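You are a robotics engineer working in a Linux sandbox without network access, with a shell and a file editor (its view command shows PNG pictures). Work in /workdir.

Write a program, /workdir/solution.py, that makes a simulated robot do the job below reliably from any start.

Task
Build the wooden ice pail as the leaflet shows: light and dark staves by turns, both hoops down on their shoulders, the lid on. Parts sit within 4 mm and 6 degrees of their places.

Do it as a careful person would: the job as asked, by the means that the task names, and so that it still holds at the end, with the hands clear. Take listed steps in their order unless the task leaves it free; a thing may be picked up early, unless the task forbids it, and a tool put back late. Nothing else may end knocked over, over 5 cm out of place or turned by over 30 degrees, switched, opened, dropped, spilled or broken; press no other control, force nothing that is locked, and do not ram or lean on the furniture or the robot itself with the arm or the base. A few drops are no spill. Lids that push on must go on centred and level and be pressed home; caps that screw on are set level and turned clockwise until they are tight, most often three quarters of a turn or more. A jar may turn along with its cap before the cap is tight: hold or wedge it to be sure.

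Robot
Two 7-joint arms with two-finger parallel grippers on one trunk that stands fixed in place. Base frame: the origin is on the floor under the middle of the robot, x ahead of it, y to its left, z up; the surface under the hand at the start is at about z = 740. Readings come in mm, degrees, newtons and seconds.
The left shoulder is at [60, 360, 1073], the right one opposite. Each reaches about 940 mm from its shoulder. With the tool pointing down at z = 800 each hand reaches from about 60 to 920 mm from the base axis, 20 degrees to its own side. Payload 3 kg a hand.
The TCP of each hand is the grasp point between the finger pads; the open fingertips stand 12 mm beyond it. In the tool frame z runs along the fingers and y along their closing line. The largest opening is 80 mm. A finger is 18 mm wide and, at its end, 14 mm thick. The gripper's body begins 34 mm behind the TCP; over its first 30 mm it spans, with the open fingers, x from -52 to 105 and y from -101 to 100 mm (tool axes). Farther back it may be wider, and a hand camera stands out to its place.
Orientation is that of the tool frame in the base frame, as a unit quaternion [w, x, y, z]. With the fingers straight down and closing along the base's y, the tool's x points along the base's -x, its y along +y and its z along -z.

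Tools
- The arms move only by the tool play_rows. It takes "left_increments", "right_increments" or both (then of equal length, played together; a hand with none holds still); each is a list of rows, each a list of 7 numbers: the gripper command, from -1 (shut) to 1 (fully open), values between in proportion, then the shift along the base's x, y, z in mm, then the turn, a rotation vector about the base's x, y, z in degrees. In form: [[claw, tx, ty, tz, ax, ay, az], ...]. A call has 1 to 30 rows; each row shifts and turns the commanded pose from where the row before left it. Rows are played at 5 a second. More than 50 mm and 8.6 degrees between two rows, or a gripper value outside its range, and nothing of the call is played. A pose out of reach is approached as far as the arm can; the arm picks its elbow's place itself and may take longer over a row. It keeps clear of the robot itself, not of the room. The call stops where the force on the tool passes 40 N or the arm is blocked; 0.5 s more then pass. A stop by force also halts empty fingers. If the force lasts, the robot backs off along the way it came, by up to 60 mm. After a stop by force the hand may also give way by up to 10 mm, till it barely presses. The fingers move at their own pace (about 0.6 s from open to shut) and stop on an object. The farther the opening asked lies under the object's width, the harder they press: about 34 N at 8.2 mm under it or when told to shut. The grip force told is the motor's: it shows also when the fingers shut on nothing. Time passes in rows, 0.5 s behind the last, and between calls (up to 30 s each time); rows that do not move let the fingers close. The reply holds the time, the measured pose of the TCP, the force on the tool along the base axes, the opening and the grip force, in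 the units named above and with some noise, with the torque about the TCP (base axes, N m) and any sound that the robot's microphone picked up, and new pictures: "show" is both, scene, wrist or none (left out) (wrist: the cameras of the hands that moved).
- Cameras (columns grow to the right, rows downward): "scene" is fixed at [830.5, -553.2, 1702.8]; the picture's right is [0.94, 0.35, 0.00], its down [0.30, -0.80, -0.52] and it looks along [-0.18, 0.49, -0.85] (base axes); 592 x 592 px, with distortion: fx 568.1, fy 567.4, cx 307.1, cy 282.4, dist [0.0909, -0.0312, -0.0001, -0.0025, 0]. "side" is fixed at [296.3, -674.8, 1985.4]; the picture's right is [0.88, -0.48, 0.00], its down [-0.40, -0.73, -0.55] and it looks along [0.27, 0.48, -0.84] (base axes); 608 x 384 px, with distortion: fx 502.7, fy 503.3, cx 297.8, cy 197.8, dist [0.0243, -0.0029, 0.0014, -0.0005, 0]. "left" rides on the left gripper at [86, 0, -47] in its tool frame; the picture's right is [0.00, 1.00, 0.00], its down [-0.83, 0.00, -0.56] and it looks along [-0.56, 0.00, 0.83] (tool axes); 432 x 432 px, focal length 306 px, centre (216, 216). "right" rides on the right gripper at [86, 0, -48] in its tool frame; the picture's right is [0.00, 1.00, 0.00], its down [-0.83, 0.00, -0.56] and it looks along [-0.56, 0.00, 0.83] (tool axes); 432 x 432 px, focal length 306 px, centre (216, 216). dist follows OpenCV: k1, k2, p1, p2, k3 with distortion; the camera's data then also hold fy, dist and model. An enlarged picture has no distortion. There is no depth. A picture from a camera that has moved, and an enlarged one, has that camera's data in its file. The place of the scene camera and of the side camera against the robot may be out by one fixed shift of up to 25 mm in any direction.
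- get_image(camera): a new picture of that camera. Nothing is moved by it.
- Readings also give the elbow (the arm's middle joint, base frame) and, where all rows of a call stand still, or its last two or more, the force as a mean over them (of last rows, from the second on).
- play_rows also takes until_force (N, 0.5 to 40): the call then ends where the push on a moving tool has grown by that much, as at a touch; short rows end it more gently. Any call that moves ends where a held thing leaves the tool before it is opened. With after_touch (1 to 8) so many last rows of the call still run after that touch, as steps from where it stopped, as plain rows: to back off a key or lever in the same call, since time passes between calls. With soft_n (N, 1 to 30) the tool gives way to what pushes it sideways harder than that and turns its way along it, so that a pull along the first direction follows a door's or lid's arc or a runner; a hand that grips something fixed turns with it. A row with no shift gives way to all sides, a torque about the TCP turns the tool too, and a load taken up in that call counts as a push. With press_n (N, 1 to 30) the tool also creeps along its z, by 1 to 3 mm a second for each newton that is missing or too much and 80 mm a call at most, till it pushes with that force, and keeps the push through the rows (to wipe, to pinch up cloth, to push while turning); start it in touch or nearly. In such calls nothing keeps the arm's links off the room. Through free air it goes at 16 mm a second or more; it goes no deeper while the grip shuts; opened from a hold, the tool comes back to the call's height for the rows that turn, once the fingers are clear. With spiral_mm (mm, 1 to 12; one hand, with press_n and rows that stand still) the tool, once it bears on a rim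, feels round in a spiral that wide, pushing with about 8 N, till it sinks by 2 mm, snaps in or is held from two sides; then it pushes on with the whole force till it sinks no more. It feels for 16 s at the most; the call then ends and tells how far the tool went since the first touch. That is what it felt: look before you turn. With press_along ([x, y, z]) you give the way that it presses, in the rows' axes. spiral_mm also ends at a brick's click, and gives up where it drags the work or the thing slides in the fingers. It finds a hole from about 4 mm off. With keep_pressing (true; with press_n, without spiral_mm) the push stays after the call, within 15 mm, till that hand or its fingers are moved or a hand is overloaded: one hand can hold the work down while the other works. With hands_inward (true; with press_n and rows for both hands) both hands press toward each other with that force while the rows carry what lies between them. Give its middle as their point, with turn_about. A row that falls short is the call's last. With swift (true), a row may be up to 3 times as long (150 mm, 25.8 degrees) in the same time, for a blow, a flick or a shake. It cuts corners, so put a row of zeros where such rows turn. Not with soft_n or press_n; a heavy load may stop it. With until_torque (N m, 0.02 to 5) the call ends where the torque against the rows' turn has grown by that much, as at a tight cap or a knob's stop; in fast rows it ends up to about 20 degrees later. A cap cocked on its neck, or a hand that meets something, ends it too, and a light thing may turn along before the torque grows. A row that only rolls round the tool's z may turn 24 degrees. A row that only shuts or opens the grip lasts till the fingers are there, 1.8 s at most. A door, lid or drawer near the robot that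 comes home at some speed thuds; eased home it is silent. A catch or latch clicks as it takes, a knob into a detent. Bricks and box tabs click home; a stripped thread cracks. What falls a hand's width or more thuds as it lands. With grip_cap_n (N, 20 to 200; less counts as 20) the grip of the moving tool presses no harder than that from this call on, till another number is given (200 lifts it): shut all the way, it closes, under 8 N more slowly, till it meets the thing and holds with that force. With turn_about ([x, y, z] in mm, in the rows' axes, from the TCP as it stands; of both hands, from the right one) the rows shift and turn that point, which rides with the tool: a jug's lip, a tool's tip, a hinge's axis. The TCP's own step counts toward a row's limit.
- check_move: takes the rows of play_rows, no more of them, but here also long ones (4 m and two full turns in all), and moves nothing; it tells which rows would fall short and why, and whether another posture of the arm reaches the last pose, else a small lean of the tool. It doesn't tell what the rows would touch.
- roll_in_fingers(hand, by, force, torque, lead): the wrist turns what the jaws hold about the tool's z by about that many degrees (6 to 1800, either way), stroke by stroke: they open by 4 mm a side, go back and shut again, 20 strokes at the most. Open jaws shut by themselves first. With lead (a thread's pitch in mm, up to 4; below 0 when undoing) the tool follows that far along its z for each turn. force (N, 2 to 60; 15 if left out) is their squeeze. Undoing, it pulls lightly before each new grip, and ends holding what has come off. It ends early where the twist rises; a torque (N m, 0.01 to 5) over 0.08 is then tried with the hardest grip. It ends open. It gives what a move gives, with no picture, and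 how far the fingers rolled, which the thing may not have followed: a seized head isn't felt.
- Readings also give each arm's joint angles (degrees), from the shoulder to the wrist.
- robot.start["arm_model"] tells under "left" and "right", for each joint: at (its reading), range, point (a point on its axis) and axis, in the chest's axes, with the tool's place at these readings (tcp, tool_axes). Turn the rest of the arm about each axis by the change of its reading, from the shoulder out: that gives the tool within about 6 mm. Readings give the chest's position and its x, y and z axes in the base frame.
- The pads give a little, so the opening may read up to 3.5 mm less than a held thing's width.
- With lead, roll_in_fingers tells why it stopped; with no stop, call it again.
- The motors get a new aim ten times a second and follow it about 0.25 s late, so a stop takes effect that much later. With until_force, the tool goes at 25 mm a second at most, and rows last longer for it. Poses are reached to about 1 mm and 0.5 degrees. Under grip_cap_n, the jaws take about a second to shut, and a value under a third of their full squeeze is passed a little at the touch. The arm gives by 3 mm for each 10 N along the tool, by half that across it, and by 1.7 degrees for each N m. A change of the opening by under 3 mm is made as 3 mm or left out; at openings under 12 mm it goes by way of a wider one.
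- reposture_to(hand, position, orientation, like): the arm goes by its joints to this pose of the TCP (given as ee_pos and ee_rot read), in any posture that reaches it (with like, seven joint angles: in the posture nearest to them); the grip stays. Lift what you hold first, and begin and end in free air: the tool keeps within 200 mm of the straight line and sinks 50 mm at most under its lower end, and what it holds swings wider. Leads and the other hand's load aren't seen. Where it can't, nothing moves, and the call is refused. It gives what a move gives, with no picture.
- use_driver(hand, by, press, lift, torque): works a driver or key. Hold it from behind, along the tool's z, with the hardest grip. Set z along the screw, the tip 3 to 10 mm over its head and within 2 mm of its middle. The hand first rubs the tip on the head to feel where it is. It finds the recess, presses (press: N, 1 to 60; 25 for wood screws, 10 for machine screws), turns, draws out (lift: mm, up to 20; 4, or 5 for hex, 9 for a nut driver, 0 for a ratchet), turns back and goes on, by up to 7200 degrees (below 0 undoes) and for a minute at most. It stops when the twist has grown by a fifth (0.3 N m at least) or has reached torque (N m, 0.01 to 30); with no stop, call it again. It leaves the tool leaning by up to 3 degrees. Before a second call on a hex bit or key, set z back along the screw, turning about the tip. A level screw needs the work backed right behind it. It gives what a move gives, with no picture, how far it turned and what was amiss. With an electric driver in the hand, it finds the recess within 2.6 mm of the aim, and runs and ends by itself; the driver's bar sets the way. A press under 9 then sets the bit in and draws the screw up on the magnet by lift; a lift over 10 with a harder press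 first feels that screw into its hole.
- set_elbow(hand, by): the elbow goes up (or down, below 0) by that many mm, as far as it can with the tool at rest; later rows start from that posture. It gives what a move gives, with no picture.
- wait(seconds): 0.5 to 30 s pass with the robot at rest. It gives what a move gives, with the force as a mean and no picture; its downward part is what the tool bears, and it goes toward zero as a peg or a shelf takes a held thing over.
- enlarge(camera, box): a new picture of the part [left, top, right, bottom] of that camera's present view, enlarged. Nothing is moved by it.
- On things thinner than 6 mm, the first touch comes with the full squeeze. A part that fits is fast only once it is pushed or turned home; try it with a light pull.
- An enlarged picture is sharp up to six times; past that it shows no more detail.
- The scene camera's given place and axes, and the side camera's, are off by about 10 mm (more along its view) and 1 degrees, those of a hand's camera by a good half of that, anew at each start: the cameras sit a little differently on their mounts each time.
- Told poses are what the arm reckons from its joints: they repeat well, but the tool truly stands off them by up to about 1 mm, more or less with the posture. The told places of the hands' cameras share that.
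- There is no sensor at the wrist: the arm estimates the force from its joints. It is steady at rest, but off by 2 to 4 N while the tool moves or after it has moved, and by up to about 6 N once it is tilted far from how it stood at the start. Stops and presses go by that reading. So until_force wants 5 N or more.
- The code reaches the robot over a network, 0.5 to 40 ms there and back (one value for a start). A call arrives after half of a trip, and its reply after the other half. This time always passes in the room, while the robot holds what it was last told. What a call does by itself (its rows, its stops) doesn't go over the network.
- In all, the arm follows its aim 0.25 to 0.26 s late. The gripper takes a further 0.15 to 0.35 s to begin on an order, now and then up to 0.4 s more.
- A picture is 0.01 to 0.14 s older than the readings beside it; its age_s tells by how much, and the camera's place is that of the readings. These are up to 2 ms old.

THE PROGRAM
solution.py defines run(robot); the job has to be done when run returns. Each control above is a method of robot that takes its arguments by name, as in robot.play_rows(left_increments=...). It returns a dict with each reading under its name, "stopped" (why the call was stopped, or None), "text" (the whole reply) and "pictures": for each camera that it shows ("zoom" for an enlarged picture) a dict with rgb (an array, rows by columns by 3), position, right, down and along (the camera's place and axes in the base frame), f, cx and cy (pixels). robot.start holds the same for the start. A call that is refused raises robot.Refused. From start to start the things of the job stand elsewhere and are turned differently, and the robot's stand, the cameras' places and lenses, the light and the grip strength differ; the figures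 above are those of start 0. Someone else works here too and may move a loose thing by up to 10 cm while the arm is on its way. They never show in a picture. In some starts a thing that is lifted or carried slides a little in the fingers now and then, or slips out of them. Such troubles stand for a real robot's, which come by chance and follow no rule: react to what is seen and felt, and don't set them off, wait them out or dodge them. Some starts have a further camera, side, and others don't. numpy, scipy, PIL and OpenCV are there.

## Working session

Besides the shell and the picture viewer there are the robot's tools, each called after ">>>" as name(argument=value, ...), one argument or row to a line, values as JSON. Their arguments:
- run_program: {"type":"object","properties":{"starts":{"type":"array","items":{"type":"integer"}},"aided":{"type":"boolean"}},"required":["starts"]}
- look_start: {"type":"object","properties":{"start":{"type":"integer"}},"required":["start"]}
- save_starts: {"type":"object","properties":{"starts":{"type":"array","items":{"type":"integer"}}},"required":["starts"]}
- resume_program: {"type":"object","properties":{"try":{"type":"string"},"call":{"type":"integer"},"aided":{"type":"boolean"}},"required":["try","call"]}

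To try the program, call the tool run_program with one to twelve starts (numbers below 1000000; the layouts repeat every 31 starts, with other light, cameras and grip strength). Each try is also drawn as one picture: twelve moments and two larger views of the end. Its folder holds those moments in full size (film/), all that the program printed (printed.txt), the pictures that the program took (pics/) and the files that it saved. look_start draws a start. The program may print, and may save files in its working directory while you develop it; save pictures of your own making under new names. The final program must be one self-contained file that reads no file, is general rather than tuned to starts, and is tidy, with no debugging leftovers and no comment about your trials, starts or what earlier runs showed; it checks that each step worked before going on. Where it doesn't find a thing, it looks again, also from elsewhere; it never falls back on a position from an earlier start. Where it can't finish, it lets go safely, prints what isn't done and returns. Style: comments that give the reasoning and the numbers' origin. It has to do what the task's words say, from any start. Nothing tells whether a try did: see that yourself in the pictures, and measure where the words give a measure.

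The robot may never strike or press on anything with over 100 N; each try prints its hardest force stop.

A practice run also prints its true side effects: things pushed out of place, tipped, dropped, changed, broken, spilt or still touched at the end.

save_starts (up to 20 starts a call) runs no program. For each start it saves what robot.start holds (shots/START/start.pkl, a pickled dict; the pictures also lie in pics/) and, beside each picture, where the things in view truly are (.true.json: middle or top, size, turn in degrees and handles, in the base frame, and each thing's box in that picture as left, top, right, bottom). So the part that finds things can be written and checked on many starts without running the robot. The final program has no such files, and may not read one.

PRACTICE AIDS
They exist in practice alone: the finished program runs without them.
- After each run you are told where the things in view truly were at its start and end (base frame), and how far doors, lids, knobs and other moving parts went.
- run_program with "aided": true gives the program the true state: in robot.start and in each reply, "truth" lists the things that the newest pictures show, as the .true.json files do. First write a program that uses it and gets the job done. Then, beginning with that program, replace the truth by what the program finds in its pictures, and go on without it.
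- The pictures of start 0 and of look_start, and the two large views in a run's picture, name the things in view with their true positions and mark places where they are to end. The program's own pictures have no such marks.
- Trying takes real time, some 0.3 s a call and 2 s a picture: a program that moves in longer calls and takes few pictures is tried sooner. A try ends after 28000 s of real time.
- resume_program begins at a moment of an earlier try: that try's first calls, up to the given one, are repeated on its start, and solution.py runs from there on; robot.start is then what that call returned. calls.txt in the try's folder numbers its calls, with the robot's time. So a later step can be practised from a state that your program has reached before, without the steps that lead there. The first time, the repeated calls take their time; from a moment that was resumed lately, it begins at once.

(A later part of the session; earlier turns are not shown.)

View /workdir/v/a.png

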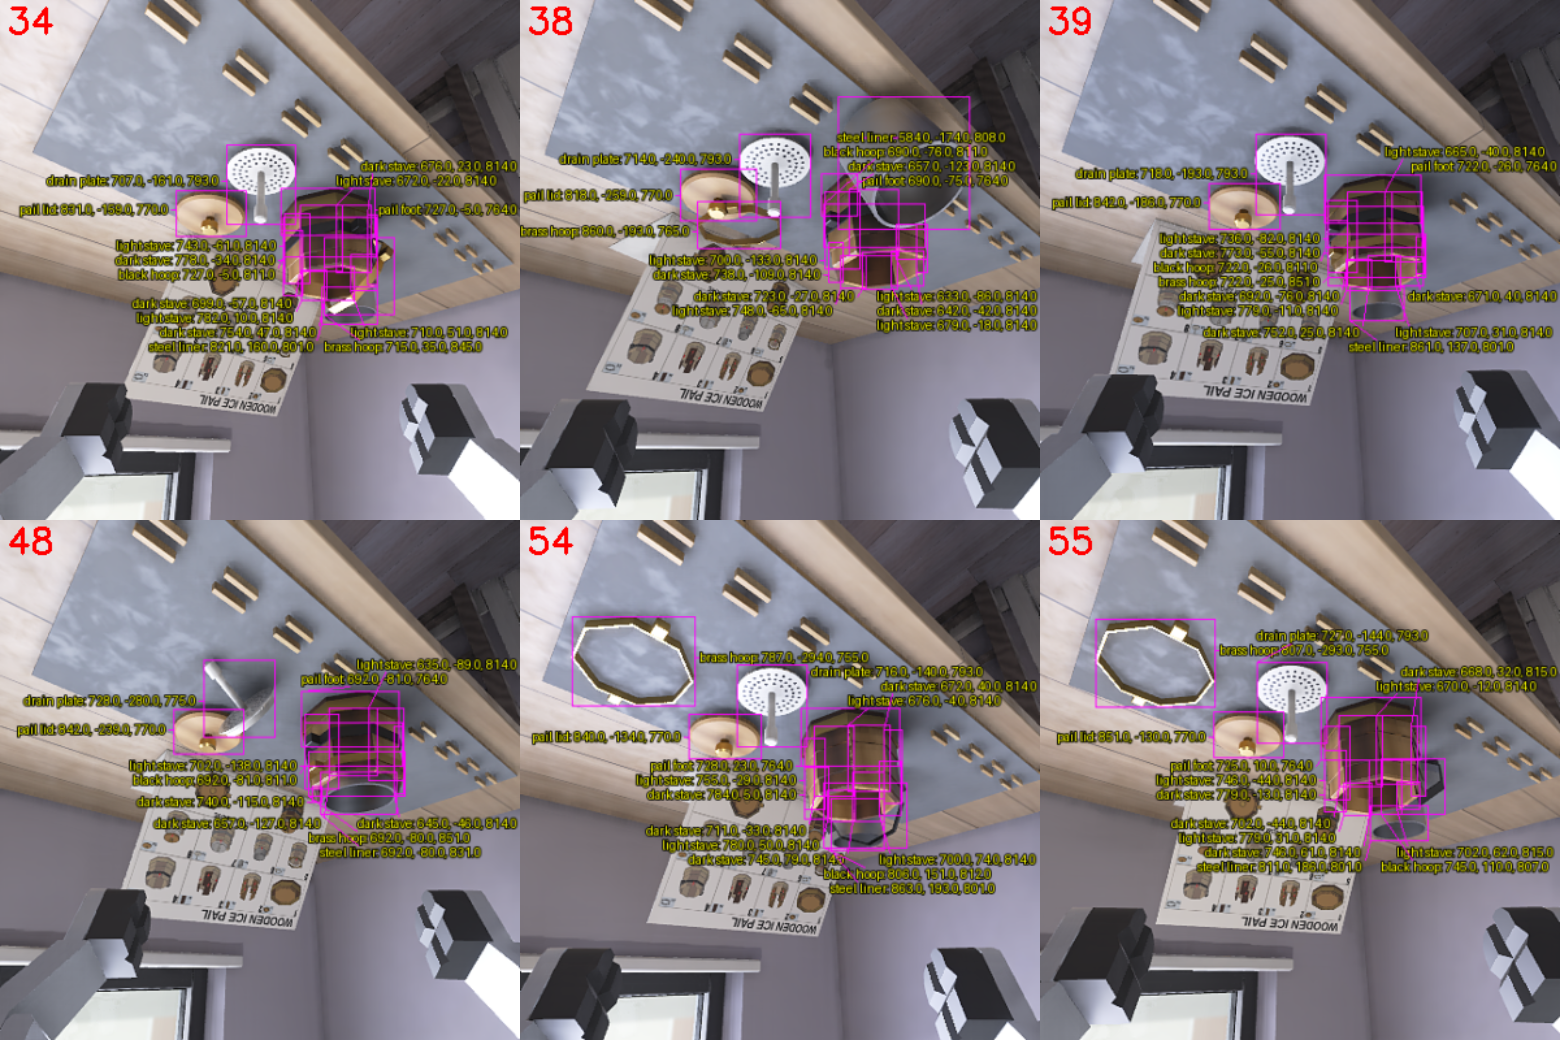

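```bash
cd /workdir && ls && wc -l src/*.py solution.py && python -m pyflakes solution.py; cat mk.sh
```

```text
dev
lay.py
lg.py
m.py
mk.sh
mont.py
pics
rs.sh
runs
shots
show.py
solution.py
src
start0
v
    98 src/10_head.py
   281 src/20_shapes.py
   296 src/30_vision.py
   206 src/40_arm.py
   225 src/50_parts.py
   345 src/60_bench.py
   228 src/65_plan.py
   364 src/70_job.py
  2043 solution.py
  4086 total
#!/bin/bash
cd /workdir
if [ "$1" = final ]; then cat src/[0-9]*.py > solution.py; else cat src/[0-9]*.py dev/hooks.py $@ > solution.py; fi
python -m pyflakes solution.py 2>/dev/null; python -c "import solution" ; rm -f log.txt
python3.13: No module named pyflakes
```

```bash
cd /workdir && cat src/10_head.py src/20_shapes.py src/40_arm.py
```

```text
"""Builds the wooden ice pail in the leaflet's order.

  1 foot   2 four light staves   3 four dark staves   4 black hoop
  5 brass hoop   6 steel liner   7 drain plate   8 lid

The fits are a few tenths of a millimetre wide, finer than the told camera
places and the arms' own reckoning.  So every part is an edge model that is
fitted to the hand cameras' pictures, and a held part is lined up against the
pail in pictures that show both at once: what is wrong with a camera's place
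is then wrong for both alike and drops out.

Lengths are in mm, angles in degrees, poses are 4 x 4 matrices.
"""
import itertools
from collections import defaultdict, namedtuple

import cv2
import numpy as np
from numpy.linalg import inv, norm
from scipy.linalg import block_diag
from scipy.spatial import ConvexHull, KDTree
from scipy.spatial.transform import Rotation


class Setback(Exception):
    """A try at a step did not work out; the text says why."""


# ---------------------------------------------------------------- geometry

UP = np.array([0.0, 0.0, 1.0])


def pose(p=(0, 0, 0), R=None):
    T = np.eye(4)
    T[:3, 3] = p
    if R is not None:
        T[:3, :3] = R
    return T


def rot(axis, degrees):
    return Rotation.from_euler(axis, degrees, degrees=True).as_matrix()


def turned(axis, degrees):
    return pose(R=rot(axis, degrees))


def apply(T, points):
    return np.asarray(points, float) @ T[:3, :3].T + T[:3, 3]


def from_vector(d):
    """The pose of a shift d[:3] and a rotation vector d[3:]."""
    return pose(d[:3], Rotation.from_rotvec(d[3:], degrees=True).as_matrix())


def to_vector(T):
    return np.r_[T[:3, 3], Rotation.from_matrix(T[:3, :3]).as_rotvec(degrees=True)]


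def raised(T, height):
    return pose((0, 0, height)) @ T


def backed(T, distance):
    """A tool pose drawn back as nearly upwards as can be without its pads leaving their planes."""
    way = UP - T[2, 1] * T[:3, 1]
    return pose(distance * way / norm(way)) @ T


def heading(v):
    return np.degrees(np.arctan2(v[1], v[0]))


def direction(degrees):
    return rot('z', degrees)[:, 0]


def wrap(angle, period=360.0):
    return (angle + period / 2) % period - period / 2


def lean(T):
    """The angle between a pose's z axis and the vertical."""
    return np.degrees(np.arccos(np.clip(T[2, 2], -1, 1)))


def grid(*axes):
    return np.array(list(itertools.product(*axes)), float)


def span(half, step):
    n = int(round(half / step))
    return np.arange(-n, n + 1) * step


# ------------------------------------------------------------------ shapes
# Sizes were measured by triangulation in enlarged pictures of the parts.

TABLE_Z = 740.0
BOARD_Z = 749.0                 # the work board is 9 mm thick
TAN_22 = np.tan(np.pi / 8)      # an octagon's half side per mm of apothem

FOOT_TOP = 30.0                 # rim and middle of the foot are equally high
GROOVE_FLOOR = 10.0
STAVE_APOTHEM = 52.0            # inner face of a 13 mm stave, centred in the 51.7 to 65.35 groove
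STAVE_HEIGHT = 110.0
LOWER_SHOULDER, UPPER_SHOULDER = 44.0, 87.0     # above a stave's lower end
PAIL_TOP = GROOVE_FLOOR + STAVE_HEIGHT
LINER_HEIGHT, LINER_FLOOR = 104.0, 4.0
LID_PLUG = 7.0                  # the part of the lid that sinks into the liner


def octagon(apothem, z):
    """Corners of an octagon whose sides face 0, 45, 90 ... degrees."""
    t = np.radians(45.0 * np.arange(8) - 22.5)
    r = apothem / np.cos(np.pi / 8)
    return np.c_[r * np.cos(t), r * np.sin(t), np.full(8, float(z))]


def circle(radius, z, n=24):
    t = np.arange(n) * 2 * np.pi / n
    return np.c_[radius * np.cos(t), radius * np.sin(t), np.full(n, float(z))]


class Shape:
    """A rigid thing: points on its edges, convex solids that hide what is
    behind them, and points on its faces where its colour can be read."""

    def __init__(self):
        self.points, self.tangents, self.lengths = [], [], []
        self.barrels, self.solids, self.corners, self.paint, self.cloud = [], [], [], [], []

    def line(self, a, b, n):
        a, b = np.asarray(a, float), np.asarray(b, float)
        # The ends are left out: at a corner two edges run into each other.
        for t in np.linspace(0.12, 0.88, n) if n > 1 else [0.5]:
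            self.points.append(a + t * (b - a))
            self.tangents.append((b - a) / norm(b - a))
            self.lengths.append(norm(b - a) / n)

    def loop(self, corners, n):
        for a, b in zip(corners, np.roll(corners, -1, axis=0)):
            self.line(a, b, n)

    def ring(self, radius, z, n):
        for p in circle(radius, z, n):
            self.points.append(p)
            self.tangents.append(np.array([-p[1], p[0], 0]) / radius)
            self.lengths.append(2 * np.pi * radius / n)

    def solid(self, *corners):
        corners = np.vstack(corners)
        hull = ConvexHull(corners)
        self.corners.append(corners)
        self.solids.append(np.unique(hull.equations.round(4), axis=0))
        for triangle in corners[hull.simplices]:
            for a, b in zip(triangle, np.roll(triangle, 1, axis=0)):
                self.cloud.extend(np.linspace(a, b, int(norm(b - a) / 6) + 2))

    def wall(self, *rings):
        """A hollow ring, as one convex solid a side."""
        n = len(rings[0])
        for k in range(n):
            self.solid(*[r[[k, (k + 1) % n]] for r in rings])

    def finish(self):
        for name in ('points', 'tangents', 'lengths', 'paint', 'cloud'):
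            setattr(self, name, np.array(getattr(self, name), float))
        self.cloud, self.sparse = (self.cloud[np.unique(self.cloud // cell, axis=0, return_index=True)[1]]
                                   for cell in (4, 14))
        self.middle = (self.cloud.min(0) + self.cloud.max(0)) / 2
        self.radius = norm(self.cloud - self.middle, axis=1).max() + 4
        most = max(len(s) for s in self.solids)
        self.planes = np.array([s[np.arange(most) % len(s)] for s in self.solids])
        return self

    def hides(self, eye, points):
        """Which points lie behind or in this shape (all in its own frame)."""
        rays = eye - points
        t = np.clip(((self.middle - points) * rays).sum(1) / (rays * rays).sum(1), 0, 1)
        near = norm(points + t[:, None] * rays - self.middle, axis=1) < self.radius
        hidden = np.zeros(len(points), bool)
        if near.any():
            normals = self.planes[..., :3]
            # The solids are shrunk by 0.12 mm so that they don't hide their own edges.
            a = np.einsum('nd,skd->nsk', points[near], normals) + self.planes[..., 3] + 0.12
            b = np.einsum('nd,skd->nsk', rays[near], normals)
            cut = -a / np.where(abs(b) < 1e-9, 1e-9, b)
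            enter = np.where(b <= -1e-9, cut, 0).max(2)
            leave = np.where(b > -1e-9, cut, 1).min(2)
            hidden[near] = (enter < leave).any(1)
        return hidden

    def outline(self, eye):
        """Points, tangents and lengths of the edges that can be seen from eye."""
        P, D, L = [self.points], [self.tangents], [self.lengths]
        for radius, low, high in self.barrels:      # a round side's outline moves with the eye
            if norm(eye[:2]) > radius + 1:
                swing = np.degrees(np.arccos(radius / norm(eye[:2])))
                n = max(2, int((high - low) / 6))
                for side in (-swing, swing):
                    foot = radius * direction(heading(eye) + side)
                    P.append(foot + np.linspace(low + 2, high - 2, n)[:, None] * UP)
                    D.append(np.tile(UP, (n, 1)))
                    L.append(np.full(n, (high - low) / n))
        P, D, L = np.vstack(P), np.vstack(D), np.concatenate(L)
        seen = ~self.hides(eye, P)
        return P[seen], D[seen], L[seen]


def foot_shape():
    """Origin under its middle."""
    s = Shape()
    for apothem, z, n in ((69.15, 30, 8), (66.85, 30, 6), (65.35, 28.3, 6), (49.7, 30, 7),
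                          (51.7, 28, 6), (69.15, 10, 6), (69.15, 2, 6)):
        s.loop(octagon(apothem, z), n)
    s.solid(octagon(69.15, 0), octagon(69.15, GROOVE_FLOOR))
    s.solid(octagon(51.7, 0), octagon(51.7, 28), octagon(49.7, 30))
    s.wall(octagon(69.15, 0), octagon(69.15, 30), octagon(66.85, 30),
           octagon(65.35, 28.3), octagon(65.35, 0))
    s.paint = circle(30, 30)
    return s.finish()


def stave_shape():
    """Origin at the lower middle of the flat inner face, x towards the stepped outer face."""
    def section(thick, z):
        inner, outer = 21.18, 21.18 + thick * TAN_22
        return np.array([[0, -inner, z], [thick, -outer, z], [thick, outer, z], [0, inner, z]])

    s = Shape()
    for thick, low, high, n in ((13.05, 1.2, LOWER_SHOULDER, 8), (10.55, LOWER_SHOULDER, UPPER_SHOULDER, 8),
                                (8.1, UPPER_SHOULDER, 107.05, 4)):
        a, b = section(thick, low), section(thick, high)
        s.solid(a, b)
        for k in range(4):
            s.line(a[k], b[k], n)
        s.line(a[1], a[2], 7)
        s.line(b[1], b[2], 7)
        # The grain changes at each step; seen edge on, these short lines are all that fixes a stave's lean.
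        s.line(a[0], a[1], 6)
        s.line(a[3], a[2], 6)
        s.paint += [[x, y, (low + high) / 2 + dz] for x in (0, thick) for y in (-12, 0, 12) for dz in (-5, 5)]
    end, top = section(13.05, 1.2), section(6.05, STAVE_HEIGHT)
    s.solid(section(8.1, 107.05), top)
    s.line(end[0], end[3], 7)
    for edge, n in (([0, 1], 4), ([2, 3], 4), ([0, 3], 8), ([1, 2], 8)):
        s.line(*top[edge], n)
    return s.finish()


def hoop_shape(inner, outer, height, lug_end, lug_height):
    """Origin under its middle, the two lugs along x; their flats are 14 mm wide."""
    s = Shape()
    rings = [octagon(a, z) for a in (inner, outer) for z in (0.3, height)]
    for corners in rings:
        s.loop(corners, 7)
    s.wall(*rings)
    for side in (-1, 1):
        low, high = (np.array([[side * outer, -7, z], [side * lug_end, -7, z],
                               [side * lug_end, 7, z], [side * outer, 7, z]]) for z in (0.3, lug_height))
        s.solid(low, high)
        for k in range(3):
            s.line(low[k], low[k + 1], 3)
            s.line(high[k], high[k + 1], 3)
        for k in (1, 2):
            s.line(low[k], high[k], 2)
    s.paint = [p for a in (inner, outer) for p in circle(a, height / 2, 8)]
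    s.outer = outer
    return s.finish()


def liner_shape():
    s = Shape()
    for radius, z in ((50.5, LINER_HEIGHT), (46.5, LINER_HEIGHT), (50.5, 0.5)):
        s.ring(radius, z, 56)
    s.barrels = [(50.5, 0, LINER_HEIGHT)]
    s.wall(*[circle(r, z) for r in (47.0, 50.5) for z in (0, LINER_HEIGHT)])
    s.solid(circle(50.5, 0), circle(50.5, LINER_FLOOR))
    s.paint = np.vstack([circle(50.5, z) for z in (30, 70)])
    return s.finish()


def drain_shape():
    """A 91 mm plate on a ring, with a post whose knob is 16 mm thick."""
    s = Shape()
    for radius, z, n in ((45.65, 11.8, 64), (8, 68, 14), (8, 86, 14), (6.1, 88.2, 12)):
        s.ring(radius, z, n)
    s.barrels = [(5, 12, 68), (8, 68, 86)]
    s.solid(circle(40, 0), circle(40, 9))
    s.solid(circle(45.6, 9), circle(45.6, 11.8))
    s.solid(circle(5, 11.8, 12), circle(5, 68, 12))
    s.solid(circle(8, 68, 12), circle(8, 86, 12), circle(6.1, 88.2, 12))
    s.paint = np.vstack([circle(13, 11.8, 8), circle(42, 11.8)])
    return s.finish()


def lid_shape():
    """A 108 mm disc over its plug, with a knob 26 mm thick."""
    s = Shape()
    for radius, z, n in ((53.9, LID_PLUG, 56), (53.9, 14.1, 56), (49.9, 18.2, 56),
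                         (13, 29.2, 18), (13, 40.1, 18), (10, 43.1, 16)):
        s.ring(radius, z, n)
    s.barrels = [(13, 29, 40)]
    s.solid(circle(45.5, 0), circle(45.5, LID_PLUG))
    s.solid(circle(53.9, LID_PLUG), circle(53.9, 14.1), circle(49.9, 18.2))
    s.solid(circle(7, 18, 12), circle(7, 29.2, 12))
    s.solid(circle(13, 29.2, 16), circle(13, 40.1, 16), circle(10, 43.1, 16))
    s.paint = circle(35, 18.2)
    return s.finish()


BOARD_HALF = np.array([160.0, 400.0])
# Middles of the eight holders on the board, whose x points away from the robot.
HOLDERS = np.array([(-115.5, side * (105.0 + 83 * k), 0) for side in (1, -1) for k in range(4)])
RAIL_HEIGHT = 12.0


def board_shape():
    """Origin in the middle of its top; each holder is a pair of rails."""
    s = Shape()
    corners = np.array([[-1, -1, 0], [1, -1, 0], [1, 1, 0], [-1, 1, 0]]) * np.r_[BOARD_HALF, 0]
    s.loop(corners, 50)
    for holder in HOLDERS:
        for side in (-1, 1):
            s.solid(holder + grid((7 * side, 13 * side), (-20, 20), (0, RAIL_HEIGHT)))
    # The table ends 20 to 65 mm in front of the board, and goes on 200 mm and more on its other sides.
    s.corners += [corners, grid((-BOARD_HALF[0] - 55, 360), (-600, 600), [TABLE_Z - BOARD_Z])]
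    s.paint = grid(np.arange(-80, 150, 20), np.arange(-380, 390, 20), [0])
    return s.finish()


SHAPES = {
    'board': board_shape(), 'foot': foot_shape(), 'stave': stave_shape(),
    'black hoop': hoop_shape(63.2, 66.15, 16, 82.0, 16),
    'brass hoop': hoop_shape(61.0, 63.85, 12, 79.8, 11.5),
    'liner': liner_shape(), 'drain plate': drain_shape(), 'lid': lid_shape(),
}


def finger_boxes(opening):
    """Low and high corners, in the tool frame, of both pads and both fingers above them."""
    gap = opening / 2
    boxes = []
    for side in (-1, 1):
        for x, ys, zs in ((9.5, (0, 14.5), (-7, 12)), (11, (8, 27), (-34, -7))):
            y = sorted(side * (gap + v) for v in ys)
            boxes.append([(-x, y[0], zs[0]), (x, y[1], zs[1])])
    return np.array(boxes, float)


# The rest of the hand as seen by the other hand's camera, within the told outer bounds.
BODY_BOXES = np.array([
    [(-21, -102, -100), (21, 102, -34)],        # palm
    [(-52, -19, -90), (-20, 19, -49)],          # the box on its back
    [(68, -20, -90), (110, 20, -38)],           # camera
    [(20, -12, -100), (70, 12, -62)],           # its bracket
    [(-88, -88, -260), (88, 88, -98)],          # wrist, whichever way it is turned
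], float)


def corners_of(boxes):
    return np.vstack([grid(*zip(*box)) for box in boxes])


BODY_OUTLINE = np.vstack([corners_of(BODY_BOXES[:-1]), circle(88, -98), circle(88, -260)])


def hand_shape(boxes):
    s = Shape()
    for low, high in boxes:
        # 1 mm larger all round, so that a finger's own edges aren't taken for a part's.
        s.solid(grid(*zip(low - 1, high + 1)))
    return s.finish()


# -------------------------------------------------------------------- arms

DOWN = np.diag([-1.0, 1.0, -1.0])       # fingers straight down, camera on the robot's side
# From the arm model: the wrist's centre lies 207 mm behind the TCP and 88 mm beside the tool's
# axis, and gets 719 mm from the shoulder when the elbow is straight.
WRIST_BEHIND, WRIST_BESIDE, STRETCH_LIMIT = 207.0, 88.0, 712.0
# Joint 7 lets the tool turn from -119 to 209 degrees (mirrored on the left) against the arm's heading.
ROLL_RANGE = (-119.0, 209.0)


def tool_axes(yaw, tilt=0.0):
    """Tool axes turned by yaw; tilt above 0 swings the fingers away from the camera's side."""
    return rot('z', yaw) @ rot('y', -tilt) @ DOWN


class Arm:
    def __init__(self, robot, name):
        self.robot, self.name = robot, name
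        self.side = 1 if name == 'right' else -1
        self.shoulder = np.array([60.0, -360.0 * self.side, 1073.0])
        # The told mount is off by about 6 mm and 0.6 degrees.
        self.mount = Node(TOLD_MOUNT, (7, 7, 7, 0.7, 0.7, 0.7))
        self.claw, self.held, self.reply, self.stopped = 1.0, None, robot.start, None
        self.node = Node(np.eye(4))     # what is held hangs on this
        self.grip, self.source = None, None     # the Grip with which it is held, and the tool pose it was taken at
        # The joints stick and slip, so the tool is at up to 0.5 mm from its aim.
        self.at = self.aim = self.measured()

    @property
    def at(self):
        return self.node.T

    @at.setter
    def at(self, T):
        self.node.T = T

    def read(self, key):
        return self.reply[f'{self.name}_{key}']

    def measured(self):
        w, x, y, z = self.read('ee_rot')
        return pose(self.read('ee_pos'), Rotation.from_quat([x, y, z, w]).as_matrix())

    def width(self):
        return self.read('grip_width')

    def is_empty(self):
        return self.width() < 1.0

    def holds(self):
        """Whether the opening fits the held part; the pads give by up to 3.5 mm."""
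        return max(self.grip.width - 3.8, 1.0) < self.width() < self.grip.width + 2.5

    def stretch(self, T):
        """How far from the shoulder the wrist's centre has to be for a tool pose (or many)."""
        z = T[..., :3, 2]
        v = T[..., :3, 3] - WRIST_BEHIND * z - self.shoulder
        return np.hypot((v * z).sum(-1), norm(np.cross(v, z), axis=-1) - WRIST_BESIDE)

    def angles(self, T):
        """A tool pose's yaw, unwound as joint 7 has to take it, and its swing off the vertical."""
        x, y, z, w = Rotation.from_matrix(T[:3, :3] @ DOWN).as_quat()
        ahead = heading(T[:3, 3] - self.shoulder)
        middle = ahead + self.side * np.mean(ROLL_RANGE)
        yaw = middle + wrap(2 * np.degrees(np.arctan2(z, w)) - middle)
        return yaw, Rotation.from_matrix(rot('z', -yaw) @ T[:3, :3] @ DOWN).as_rotvec(degrees=True)

    def roll_room(self, T):
        """Roughly how many degrees joint 7 has left at a tool pose."""
        roll = self.side * (self.angles(T)[0] - heading(T[:3, 3] - self.shoulder))
        return min(roll - ROLL_RANGE[0], ROLL_RANGE[1] - roll)

    def between(self, A, B, step, turn):
        """Poses from A (left out) to B, at most step mm and turn degrees apart.  The swing turns
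        along with the yaw, so a part that is upright at both ends is upright all the way."""
        (yaw_a, swing_a), (yaw_b, swing_b) = self.angles(A), self.angles(B)
        rows = max(norm(B[:3, 3] - A[:3, 3]) / step, (abs(yaw_b - yaw_a) + norm(swing_b - swing_a)) / turn)
        return [pose(A[:3, 3] + t * (B[:3, 3] - A[:3, 3]),
                     rot('z', yaw_a + t * (yaw_b - yaw_a))
                     @ from_vector(np.r_[0, 0, 0, swing_a + t * (swing_b - swing_a)])[:3, :3] @ DOWN)
                for t in np.linspace(0, 1, max(1, int(np.ceil(rows))) + 1)[1:]]

    def path(self, targets, step, turn=8.0, start=None):
        starts = [self.aim if start is None else start] + list(targets)
        return [T for A, B in zip(starts, targets) for T in self.between(A, B, step, turn)]

    def within_reach(self, T, limit=STRETCH_LIMIT - 15):
        """The pose, drawn level towards the shoulder as far as the arm needs."""
        while self.stretch(T) > limit and norm((T[:3, 3] - self.shoulder)[:2]) > 300:
            T = pose(-4 * direction(heading(T[:3, 3] - self.shoulder))) @ T
        return T

    def route(self, A, B, height):
        """Corners of a way from A up to a height of the TCP, across, and down to B."""
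        up, over = (raised(T, max(0.0, height - T[2, 3])) for T in (A, B))
        across = [self.within_reach(T) for T in self.between(up, over, 90.0, 24.0)[:-1]]
        return [up] + across + [over, B]

    def rows(self, poses):
        rows = []
        for A, B in zip([self.aim] + poses, poses):
            turn = Rotation.from_matrix(B[:3, :3] @ A[:3, :3].T).as_rotvec(degrees=True)
            rows.append([float(v) for v in (self.claw, *(B[:3, 3] - A[:3, 3]), *turn)])
        return rows

    def can_follow(self, targets):
        """Whether the robot's own check finds the straight moves through targets in reach."""
        rows = self.rows(self.path(targets, 400.0, 60.0))
        try:
            return 'every row is in reach' in self.robot.check_move(**{f'{self.name}_increments': rows})['text']
        except self.robot.Refused:      # more rows or turns than one check takes: the model has to do
            return True

    def play(self, poses, **options):
        """Plays the poses; False if the robot stopped on the way."""
        for k in range(0, len(poses), 30):
            chunk = poses[k:k + 30]
            self.reply = self.robot.play_rows(**{f'{self.name}_increments': self.rows(chunk)}, **options)
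            self.at, self.aim, self.stopped = self.measured(), chunk[-1], self.reply['stopped']
            if self.stopped:
                self.aim = self.at
                return False
        return True

    def move(self, *targets, step=40.0):
        """Straight moves through free air, begun and ended gently so that a held part isn't jerked."""
        corners = [self.aim] + self.path(targets, step)
        corners = corners[:1] + [B for A, B in zip(corners, corners[1:]) if norm(to_vector(inv(A) @ B)) > 0.01]
        poses = []
        for k, (A, B) in enumerate(zip(corners, corners[1:])):
            poses += self.between(A, B, step / 2.5, 3.5) if k in (0, len(corners) - 2) else [B]
        if not self.play(poses):
            raise Setback(f'the {self.name} arm was stopped on its way: {self.stopped}')

    def reposture(self, T, joints):
        """Goes to a pose by the joints, in the posture nearest to the one given; False if refused."""
        x, y, z, w = Rotation.from_matrix(T[:3, :3]).as_quat()
        try:
            self.reply = self.robot.reposture_to(hand=self.name, position=T[:3, 3].tolist(),
                                                 orientation=[w, x, y, z], like=list(joints))
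        except self.robot.Refused:
            return False
        self.at = self.aim = self.measured()
        return not self.reply['stopped']

    def feel(self, target, force, step=4.0):
        """A slow straight move that ends at a touch; True if nothing was touched."""
        return self.play(self.path([target], step, 1.0), until_force=force)

    def ease(self):
        """Takes the push off a hand that bears down on something, so that it won't drop as it lets go."""
        if self.at[2, 3] - self.aim[2, 3] > 1.5:
            self.play([raised(self.aim, self.at[2, 3] - self.aim[2, 3] - 1.0)])

    def put_down(self, T, slow):
        """Goes straight down to T or to a touch, the last mm of the way slowly."""
        if self.feel(raised(T, slow), 7, 4.0):
            self.feel(T, 7, 1.2)
        self.ease()

    def settle(self):
        self.reply = self.robot.wait(seconds=0.5)
        self.at = self.measured()

    def trim(self):
        """Moves on by what the tool lacks of its aim; but half of that is the joints' sticking, and is left."""
        goal, self.aim = self.aim, self.aim @ from_vector(0.5 * to_vector(inv(self.aim) @ self.at))
        self.play([goal])

    def jaws(self, opening):
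        """Sets the opening (0: shut with the full squeeze) and waits for the fingers."""
        claw = float(np.clip(opening / 40.0 - 1, -1, 1))
        if claw != self.claw:
            self.claw = claw
            self.play([self.aim])

    def camera_pose(self, point, distance, yaw, tilt=0.0):
        """The tool pose that has a point in the middle of the picture."""
        axes = tool_axes(yaw, tilt)
        return pose(point - axes @ (self.mount.T[:3, 3] + distance * self.mount.T[:3, 2]), axes)

    def picture(self, points=None, margin=10.0):
        """A View, enlarged to the points (base frame) and margin mm round them."""
        box = None
        if points is not None:
            X = apply(inv(self.at @ self.mount.T), points)
            X = X[X[:, 2] > 20]
            if len(X):
                u = FOCAL * X[:, :2] / X[:, 2:] + PICTURE / 2
                pad = FOCAL * margin / X[:, 2:]
                low, high = np.clip((u - pad).min(0), 0, PICTURE), np.clip((u + pad).max(0), 0, PICTURE)
                size = int(max((high - low).max(), PICTURE / 6))        # sharp up to six times
                corner = np.clip((low + high - size) / 2, 0, PICTURE - size).astype(int)
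                if size < 0.9 * PICTURE:
                    box = [int(v) for v in (*corner, *(corner + size))]
        if box:
            view = View(self.robot.enlarge(camera=self.name, box=box)['pictures']['zoom'], self.mount)
        else:
            view = View(self.robot.get_image(camera=self.name)['pictures'][self.name], self.mount)
        view.hands = [Thing('fingers', hand_shape(finger_boxes(self.width())), view.tool)]
        self.at = view.told             # the camera's place is told more finely than the tool's
        # After a stop the aim is known only roughly; on average it lies where the tool does.
        self.aim = self.aim @ from_vector(0.3 * to_vector(inv(self.aim) @ self.at))
        return view
```

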